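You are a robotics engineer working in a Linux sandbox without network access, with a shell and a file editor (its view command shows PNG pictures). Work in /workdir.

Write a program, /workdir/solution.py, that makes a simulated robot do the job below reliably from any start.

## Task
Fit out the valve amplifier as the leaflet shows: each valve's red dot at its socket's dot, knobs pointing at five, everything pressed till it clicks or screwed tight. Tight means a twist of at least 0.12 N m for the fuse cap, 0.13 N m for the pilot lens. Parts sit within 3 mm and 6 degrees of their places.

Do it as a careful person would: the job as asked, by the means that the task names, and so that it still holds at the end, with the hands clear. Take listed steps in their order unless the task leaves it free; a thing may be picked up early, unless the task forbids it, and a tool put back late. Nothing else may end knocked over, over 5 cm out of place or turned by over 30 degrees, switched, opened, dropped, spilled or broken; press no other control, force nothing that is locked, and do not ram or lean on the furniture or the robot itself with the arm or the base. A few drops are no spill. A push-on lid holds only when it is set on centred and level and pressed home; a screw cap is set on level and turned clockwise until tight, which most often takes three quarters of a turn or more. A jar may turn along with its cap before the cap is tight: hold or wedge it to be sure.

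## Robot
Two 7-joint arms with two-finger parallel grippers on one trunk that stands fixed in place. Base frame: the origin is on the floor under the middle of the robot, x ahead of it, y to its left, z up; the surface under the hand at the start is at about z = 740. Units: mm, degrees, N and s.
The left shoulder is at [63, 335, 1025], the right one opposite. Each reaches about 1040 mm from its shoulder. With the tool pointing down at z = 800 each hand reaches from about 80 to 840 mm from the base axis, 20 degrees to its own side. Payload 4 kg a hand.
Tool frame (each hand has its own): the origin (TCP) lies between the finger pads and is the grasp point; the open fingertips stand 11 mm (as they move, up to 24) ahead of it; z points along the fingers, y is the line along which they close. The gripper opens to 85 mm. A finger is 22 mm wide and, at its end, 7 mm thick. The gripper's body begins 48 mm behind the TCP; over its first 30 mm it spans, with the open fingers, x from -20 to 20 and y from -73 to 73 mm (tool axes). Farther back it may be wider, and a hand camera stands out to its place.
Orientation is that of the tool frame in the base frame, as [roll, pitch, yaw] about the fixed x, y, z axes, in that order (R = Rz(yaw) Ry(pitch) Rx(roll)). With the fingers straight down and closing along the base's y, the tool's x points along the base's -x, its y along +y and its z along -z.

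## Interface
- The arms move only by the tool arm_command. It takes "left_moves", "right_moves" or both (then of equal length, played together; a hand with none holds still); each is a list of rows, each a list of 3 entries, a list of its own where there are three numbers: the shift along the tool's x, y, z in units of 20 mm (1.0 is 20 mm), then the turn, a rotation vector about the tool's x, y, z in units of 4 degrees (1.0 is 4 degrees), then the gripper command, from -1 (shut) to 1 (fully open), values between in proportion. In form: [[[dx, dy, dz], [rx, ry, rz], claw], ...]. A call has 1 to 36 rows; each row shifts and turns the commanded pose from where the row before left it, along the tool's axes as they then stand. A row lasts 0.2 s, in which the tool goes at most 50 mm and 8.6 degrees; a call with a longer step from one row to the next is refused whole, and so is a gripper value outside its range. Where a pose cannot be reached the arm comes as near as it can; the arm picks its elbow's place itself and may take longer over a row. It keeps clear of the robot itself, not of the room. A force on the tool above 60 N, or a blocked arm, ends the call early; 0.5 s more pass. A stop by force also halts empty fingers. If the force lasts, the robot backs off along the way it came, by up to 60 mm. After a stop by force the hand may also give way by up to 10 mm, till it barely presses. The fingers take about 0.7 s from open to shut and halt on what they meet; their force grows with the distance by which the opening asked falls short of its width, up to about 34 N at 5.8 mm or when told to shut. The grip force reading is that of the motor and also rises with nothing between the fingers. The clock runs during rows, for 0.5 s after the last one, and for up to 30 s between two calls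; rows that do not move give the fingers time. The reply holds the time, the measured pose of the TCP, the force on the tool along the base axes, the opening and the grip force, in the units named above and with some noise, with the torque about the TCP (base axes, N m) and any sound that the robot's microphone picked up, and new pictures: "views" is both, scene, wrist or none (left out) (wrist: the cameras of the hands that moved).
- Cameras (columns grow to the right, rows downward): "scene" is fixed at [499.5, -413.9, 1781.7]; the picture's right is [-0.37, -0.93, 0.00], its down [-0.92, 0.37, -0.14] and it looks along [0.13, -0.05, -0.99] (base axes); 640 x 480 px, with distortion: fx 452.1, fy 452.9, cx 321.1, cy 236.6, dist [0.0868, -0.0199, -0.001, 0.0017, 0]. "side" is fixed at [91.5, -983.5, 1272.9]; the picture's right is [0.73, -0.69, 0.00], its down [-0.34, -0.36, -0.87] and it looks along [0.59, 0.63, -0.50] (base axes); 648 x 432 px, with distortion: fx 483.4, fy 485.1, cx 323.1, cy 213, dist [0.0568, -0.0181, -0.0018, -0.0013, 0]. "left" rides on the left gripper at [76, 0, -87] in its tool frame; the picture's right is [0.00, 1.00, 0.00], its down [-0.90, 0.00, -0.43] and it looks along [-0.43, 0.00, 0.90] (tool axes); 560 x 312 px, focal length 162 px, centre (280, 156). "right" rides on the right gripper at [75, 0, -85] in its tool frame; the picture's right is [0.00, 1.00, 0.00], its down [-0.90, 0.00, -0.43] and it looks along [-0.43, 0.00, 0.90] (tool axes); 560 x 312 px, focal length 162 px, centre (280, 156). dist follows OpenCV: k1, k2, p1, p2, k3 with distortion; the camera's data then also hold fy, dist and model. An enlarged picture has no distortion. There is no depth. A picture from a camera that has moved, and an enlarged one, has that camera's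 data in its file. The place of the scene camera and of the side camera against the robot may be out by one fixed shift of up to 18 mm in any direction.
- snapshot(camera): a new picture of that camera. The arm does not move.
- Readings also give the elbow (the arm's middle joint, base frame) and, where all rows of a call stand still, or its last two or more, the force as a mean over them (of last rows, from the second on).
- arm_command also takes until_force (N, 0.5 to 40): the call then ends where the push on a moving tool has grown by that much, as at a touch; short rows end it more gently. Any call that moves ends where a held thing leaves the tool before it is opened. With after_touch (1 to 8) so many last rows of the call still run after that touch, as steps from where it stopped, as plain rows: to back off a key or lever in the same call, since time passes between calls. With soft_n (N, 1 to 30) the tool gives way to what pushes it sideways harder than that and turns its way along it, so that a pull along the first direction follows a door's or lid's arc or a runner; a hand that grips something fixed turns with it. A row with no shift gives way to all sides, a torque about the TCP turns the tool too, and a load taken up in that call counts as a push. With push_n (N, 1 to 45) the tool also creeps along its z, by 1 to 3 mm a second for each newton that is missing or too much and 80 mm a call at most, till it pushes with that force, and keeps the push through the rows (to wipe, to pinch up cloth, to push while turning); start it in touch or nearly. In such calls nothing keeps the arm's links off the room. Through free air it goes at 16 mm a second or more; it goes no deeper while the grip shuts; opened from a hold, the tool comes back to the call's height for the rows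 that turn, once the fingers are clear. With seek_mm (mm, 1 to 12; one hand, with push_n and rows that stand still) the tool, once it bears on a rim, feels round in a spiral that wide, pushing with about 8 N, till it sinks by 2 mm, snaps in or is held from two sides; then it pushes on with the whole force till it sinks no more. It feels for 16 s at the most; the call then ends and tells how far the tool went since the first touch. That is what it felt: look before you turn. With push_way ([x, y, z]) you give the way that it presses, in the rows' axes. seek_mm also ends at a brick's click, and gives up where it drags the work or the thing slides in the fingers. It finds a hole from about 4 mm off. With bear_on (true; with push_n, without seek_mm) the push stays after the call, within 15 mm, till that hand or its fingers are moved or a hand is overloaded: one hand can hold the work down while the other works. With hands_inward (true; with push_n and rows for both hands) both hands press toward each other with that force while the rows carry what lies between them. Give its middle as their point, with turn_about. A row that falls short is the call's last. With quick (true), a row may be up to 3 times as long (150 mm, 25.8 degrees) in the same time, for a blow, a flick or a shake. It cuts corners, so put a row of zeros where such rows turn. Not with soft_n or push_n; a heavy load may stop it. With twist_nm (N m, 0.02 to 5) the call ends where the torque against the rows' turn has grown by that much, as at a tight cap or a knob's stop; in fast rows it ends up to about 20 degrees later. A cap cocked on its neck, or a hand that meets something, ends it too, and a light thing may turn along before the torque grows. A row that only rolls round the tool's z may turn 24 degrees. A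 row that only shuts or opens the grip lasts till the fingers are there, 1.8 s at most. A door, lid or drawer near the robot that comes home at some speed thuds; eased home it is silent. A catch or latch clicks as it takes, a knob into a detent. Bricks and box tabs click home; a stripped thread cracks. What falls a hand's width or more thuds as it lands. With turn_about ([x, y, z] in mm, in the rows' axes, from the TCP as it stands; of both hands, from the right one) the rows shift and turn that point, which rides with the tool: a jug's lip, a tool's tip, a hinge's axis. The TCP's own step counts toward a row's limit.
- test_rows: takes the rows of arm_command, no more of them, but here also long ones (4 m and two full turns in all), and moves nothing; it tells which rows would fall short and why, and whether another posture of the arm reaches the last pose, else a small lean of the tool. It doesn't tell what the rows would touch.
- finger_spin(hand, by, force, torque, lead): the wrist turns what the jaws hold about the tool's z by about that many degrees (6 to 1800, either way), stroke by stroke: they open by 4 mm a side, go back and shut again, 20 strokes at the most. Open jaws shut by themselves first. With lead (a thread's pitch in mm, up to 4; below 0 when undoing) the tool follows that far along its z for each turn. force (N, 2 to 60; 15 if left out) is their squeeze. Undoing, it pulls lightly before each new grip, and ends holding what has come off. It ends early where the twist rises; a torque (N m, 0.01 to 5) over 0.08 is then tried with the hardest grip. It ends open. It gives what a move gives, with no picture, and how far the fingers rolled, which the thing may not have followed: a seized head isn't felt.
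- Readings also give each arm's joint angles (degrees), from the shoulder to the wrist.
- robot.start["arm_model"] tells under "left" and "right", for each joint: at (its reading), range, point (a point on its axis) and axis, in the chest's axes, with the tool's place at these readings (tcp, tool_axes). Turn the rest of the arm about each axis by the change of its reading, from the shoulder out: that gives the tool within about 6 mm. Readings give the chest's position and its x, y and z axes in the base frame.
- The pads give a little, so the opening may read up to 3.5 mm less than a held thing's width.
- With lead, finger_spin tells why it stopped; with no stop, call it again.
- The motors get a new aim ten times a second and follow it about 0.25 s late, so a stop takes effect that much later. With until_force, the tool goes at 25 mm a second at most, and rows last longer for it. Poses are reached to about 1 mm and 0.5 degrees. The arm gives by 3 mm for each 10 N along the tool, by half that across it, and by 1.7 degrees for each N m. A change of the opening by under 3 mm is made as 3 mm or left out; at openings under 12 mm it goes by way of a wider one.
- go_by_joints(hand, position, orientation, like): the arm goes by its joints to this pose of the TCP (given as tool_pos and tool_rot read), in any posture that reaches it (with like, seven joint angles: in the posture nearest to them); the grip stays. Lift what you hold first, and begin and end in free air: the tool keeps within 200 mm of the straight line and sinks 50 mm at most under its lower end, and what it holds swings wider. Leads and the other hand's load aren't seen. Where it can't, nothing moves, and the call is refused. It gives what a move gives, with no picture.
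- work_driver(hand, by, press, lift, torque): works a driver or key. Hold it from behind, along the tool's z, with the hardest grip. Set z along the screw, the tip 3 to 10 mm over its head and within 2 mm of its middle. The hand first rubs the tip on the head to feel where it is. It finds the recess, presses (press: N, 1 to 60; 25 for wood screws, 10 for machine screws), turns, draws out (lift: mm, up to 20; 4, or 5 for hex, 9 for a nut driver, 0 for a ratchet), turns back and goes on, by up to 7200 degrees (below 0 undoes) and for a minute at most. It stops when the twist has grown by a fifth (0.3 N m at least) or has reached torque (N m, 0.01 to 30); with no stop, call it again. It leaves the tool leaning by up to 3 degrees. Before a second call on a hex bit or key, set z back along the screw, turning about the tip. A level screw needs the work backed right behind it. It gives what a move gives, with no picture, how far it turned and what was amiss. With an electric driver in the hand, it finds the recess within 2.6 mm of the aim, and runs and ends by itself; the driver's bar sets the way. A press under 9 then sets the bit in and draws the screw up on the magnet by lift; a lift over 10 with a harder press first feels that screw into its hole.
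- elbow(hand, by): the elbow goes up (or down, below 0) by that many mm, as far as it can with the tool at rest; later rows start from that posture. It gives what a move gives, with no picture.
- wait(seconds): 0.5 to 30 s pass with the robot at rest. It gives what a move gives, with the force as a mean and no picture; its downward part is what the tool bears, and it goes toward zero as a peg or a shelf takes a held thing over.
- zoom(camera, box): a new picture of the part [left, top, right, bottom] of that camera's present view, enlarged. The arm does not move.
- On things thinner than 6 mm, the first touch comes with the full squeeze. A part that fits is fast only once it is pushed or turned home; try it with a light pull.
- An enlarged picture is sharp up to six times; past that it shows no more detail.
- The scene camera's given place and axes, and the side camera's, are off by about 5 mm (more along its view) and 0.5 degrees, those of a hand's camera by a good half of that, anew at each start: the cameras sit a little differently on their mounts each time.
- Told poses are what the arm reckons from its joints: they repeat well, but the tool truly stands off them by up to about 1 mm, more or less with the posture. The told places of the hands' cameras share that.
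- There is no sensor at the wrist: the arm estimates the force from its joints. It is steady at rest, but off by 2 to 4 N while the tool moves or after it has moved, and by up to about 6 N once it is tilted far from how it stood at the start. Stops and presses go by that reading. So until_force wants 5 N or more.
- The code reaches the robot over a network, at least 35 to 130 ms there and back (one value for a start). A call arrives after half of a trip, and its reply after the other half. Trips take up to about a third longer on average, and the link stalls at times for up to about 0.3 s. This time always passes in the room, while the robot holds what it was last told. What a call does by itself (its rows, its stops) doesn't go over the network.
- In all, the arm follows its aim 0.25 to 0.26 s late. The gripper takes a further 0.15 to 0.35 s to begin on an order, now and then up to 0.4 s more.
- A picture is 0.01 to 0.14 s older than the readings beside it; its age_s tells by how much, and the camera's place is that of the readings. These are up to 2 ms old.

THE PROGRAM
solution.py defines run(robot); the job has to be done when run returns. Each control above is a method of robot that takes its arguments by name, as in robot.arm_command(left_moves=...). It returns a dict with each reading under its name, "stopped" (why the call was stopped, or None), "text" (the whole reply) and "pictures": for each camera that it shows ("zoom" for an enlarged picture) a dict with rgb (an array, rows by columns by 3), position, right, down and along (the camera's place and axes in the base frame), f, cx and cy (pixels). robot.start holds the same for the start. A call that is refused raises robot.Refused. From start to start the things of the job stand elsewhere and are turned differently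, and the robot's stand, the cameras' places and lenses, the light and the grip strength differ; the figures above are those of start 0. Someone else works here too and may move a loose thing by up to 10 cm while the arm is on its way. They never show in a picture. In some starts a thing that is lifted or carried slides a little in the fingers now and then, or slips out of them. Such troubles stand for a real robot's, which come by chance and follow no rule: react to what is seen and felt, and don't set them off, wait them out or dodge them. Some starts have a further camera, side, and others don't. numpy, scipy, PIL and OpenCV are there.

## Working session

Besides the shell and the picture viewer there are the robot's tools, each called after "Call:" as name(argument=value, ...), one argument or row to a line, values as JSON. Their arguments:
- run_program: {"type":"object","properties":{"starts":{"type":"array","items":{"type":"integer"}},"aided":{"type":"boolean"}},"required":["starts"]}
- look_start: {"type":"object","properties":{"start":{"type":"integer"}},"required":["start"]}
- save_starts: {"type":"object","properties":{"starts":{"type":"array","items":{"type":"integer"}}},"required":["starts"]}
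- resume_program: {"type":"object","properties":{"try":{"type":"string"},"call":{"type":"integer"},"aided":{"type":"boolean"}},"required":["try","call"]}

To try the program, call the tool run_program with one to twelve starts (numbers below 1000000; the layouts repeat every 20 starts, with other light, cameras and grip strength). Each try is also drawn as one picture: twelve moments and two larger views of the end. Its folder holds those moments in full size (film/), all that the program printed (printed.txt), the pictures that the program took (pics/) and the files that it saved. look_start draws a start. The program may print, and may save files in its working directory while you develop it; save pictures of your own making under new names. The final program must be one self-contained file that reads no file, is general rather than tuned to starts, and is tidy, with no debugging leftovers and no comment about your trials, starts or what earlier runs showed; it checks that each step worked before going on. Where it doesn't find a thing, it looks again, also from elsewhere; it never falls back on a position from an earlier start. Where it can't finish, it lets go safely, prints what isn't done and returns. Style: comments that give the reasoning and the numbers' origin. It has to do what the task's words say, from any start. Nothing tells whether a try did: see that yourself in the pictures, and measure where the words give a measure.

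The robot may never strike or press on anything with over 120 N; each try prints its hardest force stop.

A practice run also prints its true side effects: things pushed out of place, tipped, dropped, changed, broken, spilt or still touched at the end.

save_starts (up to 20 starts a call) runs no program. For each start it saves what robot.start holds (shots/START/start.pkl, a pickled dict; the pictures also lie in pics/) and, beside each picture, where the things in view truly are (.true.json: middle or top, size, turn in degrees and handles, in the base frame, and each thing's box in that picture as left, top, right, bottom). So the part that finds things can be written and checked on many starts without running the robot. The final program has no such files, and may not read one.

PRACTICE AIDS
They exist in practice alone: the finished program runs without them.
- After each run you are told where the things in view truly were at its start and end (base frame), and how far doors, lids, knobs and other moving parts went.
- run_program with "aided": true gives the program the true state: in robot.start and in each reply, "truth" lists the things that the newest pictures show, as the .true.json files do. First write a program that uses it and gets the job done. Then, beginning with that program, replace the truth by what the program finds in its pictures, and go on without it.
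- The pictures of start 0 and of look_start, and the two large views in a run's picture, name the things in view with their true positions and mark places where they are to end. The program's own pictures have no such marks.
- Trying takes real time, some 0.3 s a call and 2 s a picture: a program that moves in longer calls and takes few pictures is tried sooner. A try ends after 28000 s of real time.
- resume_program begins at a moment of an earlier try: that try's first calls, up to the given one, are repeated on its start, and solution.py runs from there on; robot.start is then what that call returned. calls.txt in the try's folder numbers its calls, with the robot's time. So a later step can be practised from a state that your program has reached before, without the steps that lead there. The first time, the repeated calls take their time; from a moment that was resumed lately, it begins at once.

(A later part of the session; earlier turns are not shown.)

```bash
cd /workdir && ls && wc -l src/* exp/* && cat mk.sh lg.sh
```

```text
b.sh
dev
exp
lg.sh
mk.sh
mont.py
pics
rect.py
runs
shots
solution.py
src
start0
v
    15 src/00_head.py
    65 src/10_base.py
   153 src/20_shapes.py
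    55 src/25_parts.py
   192 src/30_pictures.py
   216 src/40_bench.py
    49 src/45_relief.py
   135 src/50_arm.py
   124 src/55_holds.py
   234 src/60_looking.py
   171 src/70_moving.py
   206 src/80_fitting.py
    19 src/90_run.py
    45 exp/ba.py
    27 exp/ba2.py
    40 exp/circ.py
    69 exp/dev.py
    15 exp/e1.py
    41 exp/e10.py
    30 exp/e11.py
    45 exp/e12.py
    29 exp/e13.py
    16 exp/e14.py
    12 exp/e15.py
    17 exp/e16.py
    10 exp/e2.py
    20 exp/e20.py
     8 exp/e21.py
    19 exp/e22.py
     9 exp/e23.py
    14 exp/e3.py
    27 exp/e4.py
    21 exp/e5.py
    37 exp/e6.py
     8 exp/e7.py
    26 exp/e8.py
    31 exp/e9.py
     3 exp/he0.npy
    17 exp/job.py
   119 exp/lib.py
    11 exp/m1.py
  2400 total
#!/bin/bash
# solution.py = src/*.py ; with arguments, exp/ARG.py are appended (dev hooks / experiments)
cd /workdir
python3 - "$@" <<'PY'
import glob,sys
parts=[open(f).read().strip('\n') for f in sorted(glob.glob('src/*.py'))]
text='\n\n\n'.join(parts)+'\n'
open('dev/prog.py','w').write(text)
for a in sys.argv[1:]: text+='\n\n'+open(f'exp/{a}.py').read()
open('solution.py','w').write(text)
import runpy; assert 'run' in runpy.run_path('solution.py') or print('no run') or 1
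PY
#!/bin/bash
# lg.sh RUNPREFIX [from] [n] ; G=extra grep -v pattern
for r in runs/$1*; do sed -n '/> install\|> restage\|> make_room\|> hang/,$p' $r/log.txt | grep -v '8} .*\[\]$\|> inspect\|DONE\|> exam\|> approach\|> grasp\|> put_down\|< install'"${G:+\\|$G}" | sed "s/stopped in row [0-9]* (right hand): the force on the tool changed by as much as was asked[^']*/TOUCH/; s/ valve//g; s/Hold(.*//; s/ s0.00//g; s/arm_co //; s/'//g; s/  */ /g; s/\[ /[/g; s/ \]/]/g; s/^ *[0-9]* //" | cut -c1-${W:-200} | tail -n +${2:-1} | head -${3:-80}; tail -5 $r/printed.txt; done
```

```bash
cd /workdir && cat src/00_head.py src/10_base.py src/20_shapes.py src/25_parts.py
```

```text
"""Fits out the valve amplifier with the right arm, in the leaflet's order.

Every thing is a small model of convex solids. The same models are matched to the hand camera's
pictures, tell what hides what, and make a height map that the hand is kept above.
Units: mm, degrees, N.
"""
import collections
import functools
import itertools

import cv2
import numpy as np
from scipy import ndimage
from scipy.optimize import least_squares
from scipy.spatial.transform import Rotation
UP = np.array([0.0, 0.0, 1.0])


class Trouble(Exception):
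    """A step did not work; the caller looks again and tries once more."""

    def __init__(self, text, *lost):
        super().__init__(text)
        self.lost = lost  # the things that may no longer be where they were


def vec(*values):
    return np.array(values, float)


def unit(v):
    return v / (np.linalg.norm(v, axis=-1, keepdims=True) + 1e-12)


def ramp(x, low, high):
    return np.clip((x - low) / (high - low), 0, 1)


def turn(axis, degrees):
    return Rotation.from_rotvec(unit(np.asarray(axis, float)) * np.radians(degrees)).as_matrix()


def level(azimuth):
    """The level unit vector (or vectors) with this azimuth."""
    a = np.radians(azimuth)
    return np.stack([np.cos(a), np.sin(a), 0 * a], -1)


def azimuth_of(v):
    return np.degrees(np.arctan2(v[1], v[0]))


def wrap(degrees, about=0.0):
    return (degrees - about + 180) % 360 - 180 + about


def angle_between(a, b):
    return np.degrees(np.arccos(np.clip(unit(a) @ unit(b), -1, 1)))


def grid(*ranges):
    """All combinations of the given values, one to a row."""
    return np.stack(np.meshgrid(*ranges, indexing="ij"), -1).reshape(-1, len(ranges)).astype(float)


def attitude(heading, pitch=0.0, roll=0.0):
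    """The tool's axes. With pitch and roll zero the fingers point down and the camera is on the
    side of `heading`. Pitch swings the fingers toward that side and keeps the closing line level;
    roll tips the closing line."""
    angles = np.stack(np.broadcast_arrays(heading, roll, np.negative(pitch)), -1)
    turnings = Rotation.from_euler("ZXY", angles.reshape(-1, 3), degrees=True).as_matrix()
    return turnings.reshape(*angles.shape, 3) * [1, -1, -1]


def angles_of(axes):
    """Heading, pitch and roll: the inverse of attitude()."""
    heading = azimuth_of(axes[:, 1]) + 90
    roll = -np.degrees(np.arcsin(np.clip(axes[2, 1], -1, 1)))
    fingers = (turn(UP, heading) @ turn([1, 0, 0], roll)).T @ axes[:, 2]
    return vec(wrap(heading), np.degrees(np.arctan2(fingers[0], -fingers[2])), roll)
# ---------------------------------------------------------------- shapes

COLOURS = ("grey", "smoky", "bright", "pale", "black", "white", "red", "green", "brown", "pine", "gold", "glint")
SHINY = ("grey", "smoky", "bright", "pale", "black", "brown")  # seen at a slant, these only mirror or let through what is around them


def spread(length, step):
    """Fractions at the middles of equal pieces of about `step`."""
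    n = max(1, round(length / step))
    return (np.arange(n) + 0.5) / n


class Solid:
    """A convex stack of polygons, with sample points on its skin and its edges. The colours are
    those of the bottom, of each band and of the top; None where the look can't be foretold."""

    def __init__(self, rings, colours, step, clear=False):
        self.corners, self.colours, self.clear = np.concatenate(rings), colours, clear
        n = len(rings[0])
        lid = unit(rings[-1].mean(0) - rings[0].mean(0))
        # The bottom and the top are bands that shrink to a point.
        rings = [0 * rings[0] + rings[0].mean(0), *rings, 0 * rings[-1] + rings[-1].mean(0)]
        normals, offsets, skin, edges = [], [], [], []
        for band, (low, high) in enumerate(zip(rings, rings[1:])):
            low2, high2 = np.roll(low, -1, 0), np.roll(high, -1, 0)
            cap = band in (0, len(colours) - 1)
            normals.append(np.tile(lid if band else -lid, (n, 1)) if cap else unit(np.cross(high2 - low, high - low2)))
            offsets.append(np.sum(normals[-1] * low, 1))
            rise = spread(np.linalg.norm(high - low, axis=1).mean(), step)[:, None]
            for i in range(n):
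                face, up = band * n + i, high[i] - low[i]
                across = spread(max(np.linalg.norm(low2[i] - low[i]), np.linalg.norm(high2[i] - high[i])), step)
                da, db = (low2[i] - low[i]) / len(across), (high2[i] - high[i]) / len(across)
                for s in across * len(across):
                    a, b = low[i] + s * da, high[i] + s * db
                    area = np.linalg.norm(np.cross(da + rise * (db - da), b - a), axis=1) / len(rise)
                    skin.append(np.c_[a + rise * (b - a), area, 0 * area + face, 0 * area + band])
                    edges += [[*a, *da, face, face - n]] if band else []
                edges += [] if cap else [[*(low[i] + t * up), *up / len(rise), face, band * n + (i - 1) % n] for t in rise]
        self.normals, self.offsets = np.concatenate(normals), np.concatenate(offsets)
        self.skin, self.edges = np.concatenate(skin), np.array(edges)
        self.faces = self.edges[:, 6:].astype(int)
        self.sharp = np.prod(self.normals[self.faces], 1).sum(1) < 0.8
        self.planes = np.c_[self.normals, self.offsets][n - 1:1 - n]

    def crossing(self, points, ways):
        """Where the lines point + t * way enter and leave; they miss where that is out of order."""
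        slope = ways @ self.planes[:, :3].T
        t = (self.planes[:, 3] - points @ self.planes[:, :3].T) / np.where(np.abs(slope) < 1e-9, 1e-9, slope)
        return np.where(slope <= -1e-9, t, -1e9).max(1), np.where(slope > -1e-9, t, 1e9).min(1)


def lathe(outline, colours, at=(0, 0), clear=False):
    """A round solid from (height, radius) pairs."""
    rings = [level(np.arange(20) * 18.0) * radius + [*at, height] for height, radius in outline]
    return Solid(rings, colours, np.clip(outline[0][1] / 3.5, 1.5, 8), clear)


def drum(low, high, radius, side=None, top=None, bottom=None, **how):
    return lathe([(low, radius), (high, radius)], (bottom, side, top), **how)


def prism(polygon, zs, side=None, top=None, step=8.0):
    return Solid([np.c_[polygon, [z] * len(polygon)] for z in zs], (None, side, top), step)


def block(xs, ys, zs, side=None, top=None, step=8.0):
    (x0, x1), (y0, y1) = sorted(xs), sorted(ys)
    return prism([(x0, y0), (x1, y0), (x1, y1), (x0, y1)], zs, side, top, step)


class Shape:
    """Solids in a frame of their own: the origin is the middle of the foot, z the upright axis."""

    def __init__(self, name, *solids, turned=True, droop=0.0, dot=None):
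        self.name, self.solids = name, solids
        self.turned = turned  # it looks the same from all round
        self.droop = droop  # lying, its top end is lower by this angle
        self.dot = dot  # radius and height of a valve's red dot on its side
        corners = np.concatenate([s.corners for s in solids])
        self.length = corners[:, 2].max()
        self.radius = np.linalg.norm(corners[:, :2], axis=1).max()
        self.size = np.linalg.norm(corners - UP * self.length / 2, axis=1).max()
        self.hull = np.concatenate([s.edges[:, :3] for s in solids] + [s.skin[:, :3] for s in solids])

    def hides(self, points, eye, own=False):
        ways = unit(eye - points)
        hidden = np.zeros(len(points), bool)
        for solid in self.solids:
            if not (own and solid.clear):
                enter, leave = solid.crossing(points, ways)
                hidden |= (leave > np.maximum(enter, 0) + 1.5) & (enter < np.linalg.norm(eye - points, axis=1))
        return hidden

    def seen_from(self, eye):
        """The skin (point, colour, weight) and the edges (point, way across, weight) in sight. A
        band weighs as the root of its apparent area, so that small marks have a say too."""
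        skin, edges = [np.zeros((0, 5))], []
        for solid in self.solids:
            slant = np.sum(solid.normals[solid.skin[:, 4].astype(int)] * unit(eye - solid.skin[:, :3]), 1)
            for band, colour in enumerate(solid.colours):
                area = solid.skin[:, 3] * slant * (ramp(slant, 0.45, 0.8) if colour in SHINY else 1)
                chosen = np.flatnonzero((solid.skin[:, 5] == band) & (area > 0)) if colour else []
                if len(chosen):
                    chosen = chosen[~self.hides(solid.skin[chosen, :3], eye, True)]
                    weight = area[chosen] / np.sqrt(area[chosen].sum() + 20)
                    skin.append(np.c_[solid.skin[chosen, :3], np.full(len(chosen), COLOURS.index(colour)), weight])
            one, other = (solid.normals @ eye > solid.offsets)[solid.faces].T
            shown = solid.edges[(one != other) | (one & solid.sharp & (not solid.clear))]
            across = np.cross(shown[:, 3:6], unit(eye - shown[:, :3]))
            edges.append(np.c_[shown[:, :3], unit(across), np.linalg.norm(across, axis=1)])
        edges = np.concatenate(edges)
        return np.concatenate(skin), edges[~self.hides(edges[:, :3], eye, True)]


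class Thing:
    """A shape at a place. The x axis points to a valve's dot, or along a knob's pointer."""

    def __init__(self, shape, foot, axes):
        self.shape, self.foot, self.axes = shape, foot, axes
        self.score, self.views = 0.0, []  # how well it matches, and the close pictures of it as it stands

    @property
    def middle(self):
        return self.at(UP * self.shape.length / 2)

    @property
    def top(self):
        return self.at(UP * self.shape.length)

    @property
    def standing(self):
        return self.axes[2, 2] > 0.7

    @property
    def yaw(self):
        return azimuth_of(self.axes[:, 0])

    def at(self, local):
        return self.foot + local @ self.axes.T

    def local(self, points):
        return (points - self.foot) @ self.axes

    def moved(self, shift, turning=np.eye(3)):
        return Thing(self.shape, self.middle + shift + turning @ (self.foot - self.middle), turning @ self.axes)

    def hides(self, points, eye):
        ways = unit(points - eye)
        near = np.linalg.norm(np.cross(ways, self.middle - eye), axis=1) < self.shape.size
        if near.any():
            near[near] = self.shape.hides(self.local(points[near]), self.local(eye))
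        return near
# ---------------------------------------------------------------- the kit
# Sizes were measured on enlarged pictures of the parts, to about half a millimetre.


def valve(name, base, radius, length, micas, droop, dot):
    """Pins and base, clear glass, gold rods up to the grey anode between two mica discs, a mirrored dome."""
    start, shoulder = base[-1].corners[:, 2].max(), length - 0.55 * radius
    dome = [(shoulder + 0.55 * radius * np.sin(a), radius * np.cos(a)) for a in (0, 0.45, 0.9, 1.35)]
    return Shape(name, *base, drum(start, shoulder, radius, clear=True), drum(start + 1, micas[0] - 1.5, 2.8, "gold"),
                 drum(*micas, 0.68 * radius, "smoky"), *[drum(h - 0.5, h + 0.5, radius - 2.2, "glint") for h in micas],
                 lathe(dome, (None, None, "grey", "bright", "grey")), droop=droop, dot=dot)


RECTIFIER = valve("rectifier valve", [drum(0, 12, 9.5), drum(12, 31, 16.5, "brown")], 14.5, 86, (41.5, 70.5), 3.5, (16.5, 22))
POWER = valve("power valve", [drum(0, 12, 9.5), drum(12, 31, 16.5, "black")], 15.5, 100, (41.5, 83.5), 2, (16.5, 22))
PREAMP = valve("preamp valve", [drum(0, 7, 6.2)], 10.5, 56, (16.8, 44.3), 1, (10.5, 29.5))
CAN = Shape("shield can", drum(0, 56, 14.5, "bright", "bright"))
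BULB = Shape("pilot bulb", drum(0, 10, 4.4),
             lathe([(10, 4.4), (15, 5.3), (20, 5.2), (23.5, 3.7), (25, 1.5)], (None, *["white"] * 5)))
FUSE = Shape("fuse", drum(0, 6, 3.1, "pale"), drum(6, 26, 3, clear=True), drum(26, 32, 3.1, "pale", "pale"))
LENS = Shape("pilot lens", drum(0, 12, 9.5, "grey"), lathe([(12, 9.5), (25, 9.5), (29, 5.5)], (None, *["green"] * 3)))
CAP = Shape("fuse cap", drum(0, 20.5, 9.7, "black", "black"))
KNOB = Shape("knob", drum(0, 7, 11.1, "red", "red"),
             prism([(-13.6, -5), (-2.5, -5.75), (17.5, -1.2), (17.5, 1.2), (-2.5, 5.75), (-13.6, 5)], (7, 21), "red", "red", 2),
             block((0, 16.4), (-0.9, 0.9), (21, 21.2), None, "white", 1.5), turned=False)
RACK = Shape("valve rack", block((-91, 91), (-56, 56), (0, 22), None, "pine"), turned=False)
STAND = Shape("rail stand", block((-40.5, 40.5), (-63, 63), (0, 20), None, "pine"), turned=False)
FUSE_BLOCK = Shape("fuse block", block((-48.5, 48.5), (-20, 20), (0, 16), None, "pine", 5), turned=False)


def rod(start, end):
    """A piece of a rail's chromed tube, in its x-z plane."""
    ring = level(np.arange(20) * 18.0) @ turn([0, 1, 0], np.degrees(np.arctan2(end[0] - start[0], end[1] - start[1]))).T * 4
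    return Solid([ring + (x, 0, z) for x, z in (start, end)], (None, "bright", None), 3)


# A rail's x axis lies along its bar. Its bends have a radius of 16.
ARCH = [(-48, 120), (-45.9, 128), (-40, 133.9), (-32, 136), (32, 136), (40, 133.9), (45.9, 128), (48, 120)]
RAIL = Shape("guard rail", *[drum(0, 120, 4, at=(x, 0)) for x in (-48, 48)],
             *map(rod, ARCH, ARCH[1:]), turned=False)

PLATE = 53.5  # the chassis plate above the bench
# Places on the plate, from its middle: x to the rear, y to the left.
OCTAL_SOCKETS = [(55, 47), (55, -4), (55, -55)]
NOVAL_SOCKETS = [(-6, 20), (-6, -32), (-6, -84)]
SOCKET_DOTS = np.array([(x - 25.5, y, 0) for x, y in OCTAL_SOCKETS] + [(x - 20, y, 0) for x, y in NOVAL_SOCKETS])
FUSE_HOLDER, PILOT_HOLDER = (-12, 100), (-62, 100)
SHAFTS = [(-65, 30), (-65, -35), (-65, -100)]
RAIL_PLACES = [(0, 167), (0, -167)]
CHASSIS = Shape("chassis", block((-95, 95), (-180, 180), (-PLATE, 0), step=40),
                block((27, 88), (82, 154), (0, 62), step=40), block((30, 88), (-154, -92), (0, 56), step=40),
                *[drum(0, 12.8, 16.5, at=p) for p in OCTAL_SOCKETS], *[drum(0, 14.3, 12, at=p) for p in NOVAL_SOCKETS],
                drum(0, 8, 11, at=FUSE_HOLDER), drum(0, 8.5, 11, at=PILOT_HOLDER), *[drum(0, 15, 5, at=p) for p in SHAFTS])
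# The ledge behind the chassis and the leaflet on it, in the chassis' frame.
LEDGE = Shape("ledge", block((128, 250), (-700, 700), (-PLATE, 30), step=200), block((145, 250), (-230, 220), (30, 200), step=200))
```

```bash
cd /workdir && cat src/30_pictures.py src/40_bench.py
```

```text
# ---------------------------------------------------------------- pictures


class Camera:
    """What is learnt about the hand camera at the start: how it truly sits on its mount (a shift,
    and a turn in hundredths of a radian, along its own axes) and what it shows for neutral grey."""

    def __init__(self):
        self.error = np.zeros(6)
        self.neutral = vec(150, 150, 150)


class Picture:
    def __init__(self, data, camera, hand=None):
        self.rgb, self.f = data["rgb"], data["f"]
        self.centre = vec(data["cx"], data["cy"]) - 0.5  # array indices count from a pixel's middle
        self.told_eye = np.array(data["position"], float)
        self.told_axes = Rotation.from_matrix(np.c_[data["right"], data["down"], data["along"]]).as_matrix()
        self.camera, self.hand, self.layers = camera, hand, None
        self.correct(camera.error)
        self.grain = np.clip((self.eye[2] - 760) / max(-self.axes[2, 2], 0.5) / self.f, 0.1, 2)  # mm to a pixel

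    def correct(self, error):
        self.eye = self.told_eye + self.told_axes @ error[:3]
        self.axes = self.told_axes @ Rotation.from_rotvec(error[3:] / 100).as_matrix()

    def pixels(self, points):
        q = (points - self.eye) @ self.axes
        return (self.f * q[..., :2] / np.maximum(q[..., 2:], 1) + self.centre).astype(np.float32)

    def on_level(self, pixels, z):
        ways = np.c_[(pixels - self.centre) / self.f, np.ones(len(pixels))] @ self.axes.T
        return self.eye + ways * (z - self.eye[2]) / ways[:, 2:]

    def holds(self, points, border=2):
        pixels = self.pixels(points)
        return np.all((pixels > border) & (pixels < vec(*self.rgb.shape[1::-1]) - 1 - border), -1)

    def shows(self, points, others=()):
        shown = self.holds(points)
        for thing in [*others, self.hand] if self.hand else others:
            shown[shown] = ~thing.hides(points[shown], self.eye)
        return shown

    def prepare(self):
        """Lightness and two colour ratios as logarithms, which shade and exposure hardly change;
        from them, how well each pixel fits each of COLOURS, from -1 to 1."""
        if self.layers is not None:
            return
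        rgb = cv2.GaussianBlur(self.rgb.astype(np.float32), (0, 0), 0.7)
        s = np.log((rgb + 3) / self.camera.neutral).astype(np.float32)
        unclipped = 1 - ramp(rgb.min(2), 205, 235)
        light, a, b = s.mean(2), (s[..., 0] - s[..., 1]) * unclipped, (s[..., 2] - s[..., 1]) * unclipped
        grey, pale = 1 - ramp(np.hypot(a, b), 0.06, 0.125), 1 - ramp(np.hypot(a, b), 0.16, 0.32)
        self.tone = np.dstack([light, a, b])
        red = ramp(a + 1.5 * np.minimum(b, 0), 0.22, 0.42)  # a valve's dot speaks neither for it nor against
        self.layers = 2 * np.concatenate([
            grey + red / 2,
            grey * ramp(light, -1.35, -1.05) * (1 - ramp(light, -0.1, 0.3)) + red / 2,
            grey * ramp(light, -0.6, -0.25) + red / 2,
            pale * ramp(light, -0.8, -0.5),
            (1 - ramp(np.hypot(a - 0.03, b + 0.03), 0.09, 0.15)) * (1 - ramp(light, -0.75, -0.45)),
            pale * ramp(light, -0.35, -0.05),
            red,
            ramp(-a, 0.2, 0.5),
            ramp(a, 0.3, 0.4) * (1 - ramp(a + 1.5 * b, 0.3, 0.5)) * ramp(b, -0.6, -0.45),
            ramp(-a - b, 0.055, 0.1) * (1 - ramp(a, 0.28, 0.36)) * ramp(a, 0.07, 0.12),
            ramp(-b, 0.04, 0.14),
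            ramp(light - cv2.GaussianBlur(light, (0, 0), 2.5 / self.grain), 0.02, 0.15)]).astype(np.float32) - 1

    def likeness(self, points, colours):
        self.prepare()
        pixels = self.pixels(points).reshape(-1, points.shape[-2], 2)
        pixels[..., 1] = np.clip(pixels[..., 1], 0, len(self.rgb) - 1) + colours * len(self.rgb)
        return cv2.remap(self.layers, pixels, None, cv2.INTER_LINEAR).reshape(points.shape[:-1])

    def tones(self, points):
        self.prepare()
        pixels = self.pixels(points).reshape(-1, points.shape[-2], 2)
        return cv2.remap(self.tone, pixels, None, cv2.INTER_LINEAR, borderMode=cv2.BORDER_REPLICATE).reshape(points.shape)


class Sight:
    """What one picture should show of a thing, and how well it does."""

    def __init__(self, thing, picture, others):
        self.picture = picture
        skin, edges = thing.shape.seen_from(thing.local(picture.eye))
        self.skin = skin[picture.shows(thing.at(skin[:, :3]), others)]
        self.edges = edges[picture.shows(thing.at(edges[:, :3]), others)]
        self.share = self.skin[:, 4].sum() / (skin[:, 4].sum() + 1e-9) if len(self.edges) else 0.0
        self.pixel = np.linalg.norm(thing.middle - picture.eye) / picture.f

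    def scores(self, feet, axes, blur):
        """For each trial pose: the colours' fit (-1 to 1) plus the contrast across the edges (0 to 1)."""
        def placed(local):
            return feet[:, None] + local @ axes.transpose(0, 2, 1)

        colours = self.picture.likeness(placed(self.skin[:, :3]), self.skin[:, 3])
        reach = self.edges[:, 3:6] * max(self.pixel, blur)
        jump = self.picture.tones(placed(self.edges[:, :3] + reach)) - self.picture.tones(placed(self.edges[:, :3] - reach))
        contrast = np.tanh(np.linalg.norm(jump * np.float32([1.5, 4, 4]), axis=-1))
        return np.average(colours, 1, self.skin[:, 4]) + np.average(contrast, 1, self.edges[:, 6])


def freedoms_of(thing, height=False):
    """The ways in which a thing at rest can be off: rows of a shift and a turn."""
    rows = [0, 1] + [2] * height
    if not thing.standing or not thing.shape.turned:
        rows.append(5)
    return np.eye(6)[rows]


def fit(thing, pictures, others=(), freedoms=None, step=2.0, finest=0.12):
    """The thing, moved to where it matches the pictures best: a pattern search with shrinking
    steps. A turn counts by how far it moves the thing's ends."""
    freedoms = freedoms_of(thing) if freedoms is None else freedoms
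    pattern = grid(*[(0, -1, 1)] * len(freedoms)) @ freedoms
    sights = None
    for _ in range(40):
        if sights is None:
            sights = [s for s in (Sight(thing, p, others) for p in pictures) if s.share > 0.15]
        if not sights:
            thing = thing.moved(0)
            thing.score = -1.0
            break
        turnings = Rotation.from_rotvec(pattern[:, 3:] * step / thing.shape.size).as_matrix()
        feet = thing.middle + pattern[:, :3] * step + turnings @ (thing.foot - thing.middle)
        axes = turnings @ thing.axes
        scores = np.average([s.scores(feet, axes, 0.6 * step) for s in sights], 0, [s.share for s in sights])
        best = int(np.argmax(scores))
        thing = Thing(thing.shape, feet[best], axes[best])
        thing.score = scores[best]
        if best == 0:
            if step <= finest * 1.1:
                break
            step /= 2
            sights = None if 0.4 < step <= 0.8 else sights
    return thing


def with_dot(part, pictures, others=()):
    """The standing valve, turned so that its x axis points to its red dots: one on the dome at two
    thirds of the glass' radius, one on its side. None if neither shows."""
    shape, around = part.shape, level(np.arange(360.0))
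    glass = np.linalg.norm(shape.solids[-1].corners[0, :2])
    dots = [(0.66 * glass, shape.length - 0.13 * glass, 0.42, 0.91), (*shape.dot, 1.0, 0.0)]
    found = np.zeros(3)
    for picture in pictures:
        for radius, height, outward, upward in dots:
            middles = part.at(around * radius + UP * height)
            slant = np.sum((around * outward + UP * upward) @ part.axes.T * unit(picture.eye - middles), 1)
            strips = middles[:, None] + np.linspace(-3, 3, 7)[:, None] * ((UP * outward - around * upward) @ part.axes.T)[:, None]
            red = (picture.likeness(strips, np.full(7, COLOURS.index("red"))).mean(1) + 1) / 2 * picture.shows(middles, others)
            peak = np.argmax(red * (slant > 0.3))
            if slant[peak] > 0.3 and red[peak] > 0.5 and red[peak] - red[[peak - 70, peak - 290]].max() > 0.35:
                near = around @ around[peak] > np.cos(5.5 / radius)  # a dot is 7 mm wide
                found += unit(red[near] @ around[near]) * (slant[peak] * radius) ** 2
    if not found.any():
        return None
    return part.moved(0, turn(part.axes[:, 2], azimuth_of(found)))


def centred(valve, picture):
    """The standing valve, shifted and leant across the line of sight till its two long sides lie
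    on edges that mirror each other. A dot's bearing is only as good as that: 0.2 mm make a degree."""
    shape, eye, step = valve.shape, valve.local(picture.eye), 0.125
    toward, dome = unit(eye * [1, 1, 0]), shape.solids[-1].corners[0]
    across, heights = np.cross(UP, toward), np.arange(15, dome[2])
    radii = np.where(heights < 31, shape.dot[0], dome[0])[:, None]
    near = radii / np.linalg.norm(eye[:2])
    edges = []
    for side in (-1, 1):
        outline = radii * (toward * near + side * across * np.sqrt(1 - near ** 2)) + np.outer(heights, UP)
        tones = ndimage.uniform_filter1d(picture.tones(valve.at(outline[:, None] + np.outer(np.arange(-48, 49) * step, across))), 5, 0)
        edge = np.tanh(np.linalg.norm(ndimage.gaussian_filter1d(tones, 1.5, 1, order=1) * [70, 140, 140], axis=-1))
        edges.append(edge - ndimage.uniform_filter1d(edge, 20, 1))
    shifts, outward = np.arange(-30, 31)[:, None], np.arange(-14, 9)
    mirrored = np.sum(edges[0][:, 48 + shifts - outward] * edges[1][:, 48 + shifts + outward], -1)
    trials = grid(np.arange(-16, 17), np.arange(-24, 25))
    lines = np.clip(np.rint(trials[:, :1] + trials[:, 1:] * heights / shape.length).astype(int) + 30, 0, 60)
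    shift, lean = trials[mirrored[np.arange(len(heights)), lines].sum(1).argmax()] * step
    return Thing(shape, valve.at(across * shift), valve.axes @ turn(toward, -np.degrees(lean / shape.length)))


def lid_likeness(can, picture):
    """How much the end of the lying can that faces the camera looks like the closed one. That
    mirrors the bench round a small dark hole; the open end is dark all over."""
    end = UP * can.shape.length * (can.local(picture.eye)[2] > can.shape.length / 2)
    ring = level(np.arange(0, 360.0, 15))
    hole, face = (np.median(picture.tones(can.at(end + ring * radius))[:, 0]) for radius in (2, 9.5))
    return 2 * face - hole
# ---------------------------------------------------------------- what stands where

HOLDERS = {RACK: 1, STAND: 1, FUSE_BLOCK: 1}
KIT = {RECTIFIER: 1, POWER: 2, PREAMP: 3, CAN: 3, LENS: 1, KNOB: 3, CAP: 1, BULB: 1, FUSE: 1, RAIL: 2}
BIG_VALVES = [RECTIFIER, POWER]
# Holes in the holders: x, y and the height at which a part's foot rests in them.
HOLES = {RACK: [(BIG_VALVES, x, y, 8) for x in (-60, 0, 60) for y in (-28, 28)]
         + [([PREAMP], x, y, 14) for x in (-60, 0, 60) for y in (-28, 28)],
         FUSE_BLOCK: [([FUSE], x, 0, 4) for x in (-30, 30)], STAND: []}
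MAP_CORNER, MAP_SIZE = vec(150, -1100), np.array([850, 1300])  # the right arm's part of the bench
LEAST_SCORE = 0.55  # true matches score 0.7 to 1.6


def upright(shape, foot, yaw=0.0):
    return Thing(shape, foot, turn(UP, yaw))


def lying(shape, under, azimuth):
    """On its side over the point `under`, with its top toward the azimuth."""
    axes = turn(UP, azimuth) @ turn([0, 1, 0], 90 + shape.droop)
    low = (shape.hull - UP * shape.length / 2) @ axes[2]
    return Thing(shape, under - UP * low.min() - axes[:, 2] * shape.length / 2, axes)


def covers(thing, points, border=0.0):
    """Which of the points lie over or under the thing."""
    outline = cv2.convexHull(thing.at(thing.shape.hull)[:, :2].astype(np.float32))[:, 0]
    outward = unit((np.roll(outline, -1, 0) - outline) @ [[0, -1], [1, 0]])
    covered = np.linalg.norm(points[:, :2] - thing.middle[:2], axis=1) < thing.shape.size + border
    covered[covered] = (points[covered, :2] @ outward.T - np.sum(outward * outline, 1)).max(1) < border
    return covered


def overlap(one, other):
    """Whether two findings claim the same space. A part may stand in a holder or lie on it."""
    small, large = sorted((one, other), key=lambda t: t.shape.size)
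    if {one.shape, other.shape} == {STAND, RAIL}:
        return False
    if large.shape in HOLDERS and small.shape not in HOLDERS:
        return small.foot[2] < large.foot[2] + 2 + small.shape.radius * (not small.standing) and covers(large, small.middle[None])[0]
    core = small.at(UP * np.linspace(0.25, 0.75, 3)[:, None] * small.shape.length)
    return covers(large, core, 0.6 * small.shape.radius * small.shape.turned).any()


def template(thing, count=40):
    """A few points of the thing as seen from above, and a ring of points just outside it."""
    skin, _ = thing.shape.seen_from(thing.local(thing.middle + 350 * UP))
    total = np.cumsum(skin[:, 4])
    skin = skin[np.searchsorted(total, spread(count, 1) * total[-1])]
    hull, ways = thing.at(thing.shape.hull), level(np.arange(16) * 22.5)
    middle = thing.at(skin[:, :3]).mean(0)
    outside = middle + ways * (((hull - middle) @ ways.T).max(0) + 3)[:, None]
    return thing.at(skin[:, :3]), skin[:, 3], outside


def guesses(thing, yaws, spots, pictures, others, count):
    """Copies of the thing, which is given at the origin, on those spots and with those yaws at
    which its colours fit best."""
    inside, colours, outside = template(thing)
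    core = np.argsort(np.linalg.norm(inside[:, :2], axis=1))[:12]
    main = np.bincount(colours[core].astype(int)).argmax()
    eyes = np.array([p.eye for p in pictures])
    slant = np.linalg.norm(spots[:, None, :2] - eyes[:, :2], axis=-1) / (eyes[:, 2] - spots[:, 2:])
    slant[~np.array([p.holds(spots + thing.middle, 12) for p in pictures]).T] = np.inf
    rows = [np.zeros((0, 5))]
    for i, picture in enumerate(pictures):
        mine = spots[(slant.argmin(1) == i) & np.isfinite(slant[:, i])]
        probe = np.r_[[[0, 0, 0]], level(np.arange(6) * 60.0) * min(thing.shape.radius / 2, 8)] + UP * inside[core, 2].mean()
        for part in np.array_split(mine, len(mine) // 20000 + 1) if len(mine) else []:
            part = part[picture.likeness(part[:, None] + probe, np.full(7, main)).mean(1) > -0.3]
            part = part[picture.shows(part + probe[0], others)]
            for yaw in yaws if len(part) else []:
                turning = turn(UP, yaw).T
                score = (picture.likeness(part[:, None] + inside @ turning, colours).mean(1)
                         - 0.4 * picture.likeness(part[:, None] + outside @ turning, np.full(len(outside), main)).mean(1))
                rows.append(np.c_[part, 0 * score + yaw, score][score > 0.35])
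    rows, found = np.concatenate(rows), []
    while len(rows) and len(found) < count:
        best = rows[rows[:, 4].argmax()]
        turning = turn(UP, best[3])
        found.append(Thing(thing.shape, best[:3] + turning @ thing.foot, turning @ thing.axes))
        apart = np.linalg.norm(rows[:, :2] - best[:2], axis=1) > max(0.8 * thing.shape.radius, 0.3 * thing.shape.length, 6)
        rows = rows[apart | (np.abs(wrap(rows[:, 3] - best[3])) > 50) & (not thing.standing or thing.shape in HOLDERS)]
    return found


class Bench:
    """The chassis, the things that are known to be round it, and whatever else is in the way."""

    def __init__(self, chassis):
        self.chassis, self.level = chassis, chassis.foot[2] - PLATE
        self.ledge = Thing(LEDGE, chassis.foot, chassis.axes)
        self.loose, self.fitted, self.mistaken = [], [], []
        self.clutter, self.common = np.zeros(MAP_SIZE // 2, bool), None

    def things(self, *but):
        return [t for t in [self.chassis, self.ledge, *self.loose, *self.fitted] if t not in but]

    def parts(self, *shapes):
        return [t for t in self.loose if t.shape in shapes]

    def missing(self, shape):
        return {**HOLDERS, **KIT}[shape] - sum(t.shape is shape for t in self.loose + self.fitted)

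    def replace(self, old, new=None):
        self.loose = [t for t in self.loose if t is not old] + ([new] if new else [])

    def free_spots(self, step, leftmost):
        spots = self.chassis.at(np.insert(grid(np.arange(-470, 125, step), np.arange(-540, leftmost, step)), 2, -PLATE, 1))
        for thing in [self.chassis, *self.loose]:
            spots = spots[~covers(thing, spots)]
        return spots

    def refit(self, thing, pictures, step=2.0):
        """Fits the thing to the two pictures that look down on it most steeply."""
        pictures = [p for p in pictures if p.shows(np.array([thing.foot, thing.middle, thing.top])).all()]
        pictures.sort(key=lambda p: angle_between(p.eye - thing.middle, UP))
        return fit(thing, pictures[:2], self.things(thing, self.ledge), step=step, finest=0.25)

    def recognise(self, part, pictures):
        """The best reading of a part in close pictures. From afar the two big valves look alike, and
        what lies may have been taken end for end, or may be propped up on something."""
        shapes, others = BIG_VALVES if part.shape in BIG_VALVES else [part.shape], self.things(part, self.ledge)
        if part.standing:
            return max((fit(Thing(s, part.foot, part.axes), pictures, others) for s in shapes), key=lambda t: t.score)
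        way, under = azimuth_of(part.axes[:, 2]), vec(*part.middle[:2], self.ground(part.middle))
        trials = [lying(shape, under + level(way) * slide, way + flip + skew) for shape in shapes
                  for flip in (0, 180) for slide, skew in ((0, 0), (-8, 0), (8, 0), (0, -15), (0, 15))]
        flat = fit(max((fit(t, pictures[:1], others, finest=0.5) for t in trials), key=lambda t: t.score), pictures, others, step=1)
        propped = fit(flat, pictures, others, np.r_[freedoms_of(flat, True), [[0, 0, 0, *flat.axes[:, 1]]]])
        return propped if propped.score > flat.score + 0.15 and propped.middle[2] > flat.middle[2] + 2 else flat

    def ground(self, point):
        """The height of what a part would lie on there."""
        return max([self.level] + [t.foot[2] + t.shape.solids[0].corners[:, 2].max()
                                   for t in [self.chassis, *self.parts(*HOLDERS)] if covers(t, point[None], -5)[0]])

    def candidates(self, shape, pictures, widely):
        # From 390 mm left of the chassis on lie the guitar's own knobs, which look like parts from afar.
        spots = self.free_spots(5 if shape in HOLDERS else 2.5, 540 if widely else 480 if shape in BIG_VALVES else 390)
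        holes = [holder.at(vec(*place)) + vec(*off, 0) for holder in self.parts(*HOLDERS)
                 for shapes, *place in HOLES[holder.shape] if shape in shapes for off in grid(*[(-4, -2, 0, 2, 4)] * 2)]
        trials = [(upright(shape, 0 * UP), [0], np.array(holes), 1)] if holes else []
        if shape in HOLDERS:
            trials.append((upright(shape, 0 * UP), range(0, 180, 10), spots, 2))
        elif shape is not FUSE:
            trials.append((upright(shape, 0 * UP), [0] if shape.turned else range(0, 360, 20), spots, 1))
        if shape.turned and (widely or shape not in (CAP, BULB, FUSE)):
            trials.append((lying(shape, 0 * UP, 0), range(0, 360, 15), spots, 2))
        return [guess for thing, yaws, where, times in trials
                for guess in guesses(thing, yaws, where, pictures, self.things(self.ledge), times * (self.missing(shape) + 5))]

    def search(self, pictures, widely=False):
        """Adds the best matches for the missing things. Large and plain ones go first, since a small
        part also matches a patch of a large one; the two big valves compete with each other."""
        for shapes in ([RACK], [STAND], [FUSE_BLOCK], [LENS], [KNOB], [CAN], BIG_VALVES, [PREAMP], [CAP], [BULB], [FUSE]):
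            found = [self.refit(t, pictures, 4.0 if shape in HOLDERS else 2.0) for shape in shapes if self.missing(shape) > 0
                     for t in self.candidates(shape, pictures, widely)
                     if not any(overlap(t, o) for o in self.loose + [m for m in self.mistaken if m.shape is shape])]
            for thing in sorted(found, key=lambda t: -t.score):
                if thing.score < LEAST_SCORE or self.missing(thing.shape) < 1 or any(overlap(thing, t) for t in self.loose):
                    continue
                if thing.shape.dot and thing.standing and not with_dot(thing, pictures):
                    continue
                # The ledge is of nearly the same wood as the holders.
                if thing.shape in HOLDERS and covers(self.ledge, thing.at(thing.shape.hull), -6).any():
                    continue
                if thing.shape is STAND and self.missing(RAIL) > widely and not any(r.score > 0 for r in self.rails_in(thing, pictures)):
                    continue
                self.loose.append(thing)
            for stand in self.parts(STAND) if shapes == [STAND] else []:
                self.loose += self.rails_in(stand, pictures)[:self.missing(RAIL)]

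    def rails_in(self, stand, pictures):
        """The rails in the stand that are not known yet, the best match first and those out of sight last."""
        rails = [self.refit(upright(RAIL, stand.at(vec(x, 0, 4)), stand.yaw + 90), pictures, 4.0) for x in (-24, 24)]
        rails = [r for r in rails if not -1 < r.score < LEAST_SCORE and not any(overlap(r, t) for t in self.parts(RAIL))]
        return sorted(rails, key=lambda r: -r.score)

    def gone(self, pictures, *but):
        """The known things that these pictures show plainly not to be where they were."""
        found = []
        for thing in self.parts(*HOLDERS, *KIT):
            sights = [Sight(thing, p, self.things(thing, self.ledge)) for p in pictures
                      if thing not in but and p.holds(thing.middle) and angle_between(p.eye - thing.middle, UP) < 45]
            plain = [s.picture for s in sights if s.share > 0.7]
            if plain:
                now = self.refit(thing, plain, 1.0)
                if -1 < now.score < LEAST_SCORE - 0.2 or np.linalg.norm(now.middle - thing.middle) > 4:
                    found.append(thing)
        return found

    def map_clutter(self, pictures):
        """The bench and the mats are the common colours; any other patch is something standing there."""
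        cells = np.insert(grid(*[np.arange(0, n, 2) for n in MAP_SIZE]) + MAP_CORNER + 0.5, 2, self.level + 12, 1)
        slant = np.array([np.where(p.holds(cells), np.linalg.norm(unit(p.eye - cells)[:, :2], axis=1), 1) for p in pictures])
        views = []
        for i, picture in enumerate(pictures):
            mine = np.flatnonzero((slant.argmin(0) == i) & (slant[i] < 0.55))
            mine = mine[:len(mine) // 100 * 100]
            if len(mine):
                colour = picture.tones(cells[mine].reshape(-1, 100, 3)).reshape(-1, 3)[:, 1:]
                views.append((picture, mine, tuple(np.clip(colour * 50 + 50, 0, 99).astype(int).T)))
        if self.common is None:
            counts = np.zeros((100, 100))
            for picture, mine, (a, b) in views:
                np.add.at(counts, (a[::7], b[::7]), picture.shows(cells[mine[::7]], self.things()))
            self.common = ndimage.binary_dilation(counts > 0.002 * counts.sum(), iterations=2)
        odd = self.clutter.ravel().copy()
        for picture, mine, bins in views:
            odd[mine] = ~self.common[bins]
            mine = mine[odd[mine]]
            odd[mine] = picture.shows(cells[mine], self.things())
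        for thing in self.loose:
            odd[odd] = ~covers(thing, cells[odd], 4)
        self.clutter = ndimage.binary_opening(odd.reshape(self.clutter.shape), np.ones((3, 3)))
```

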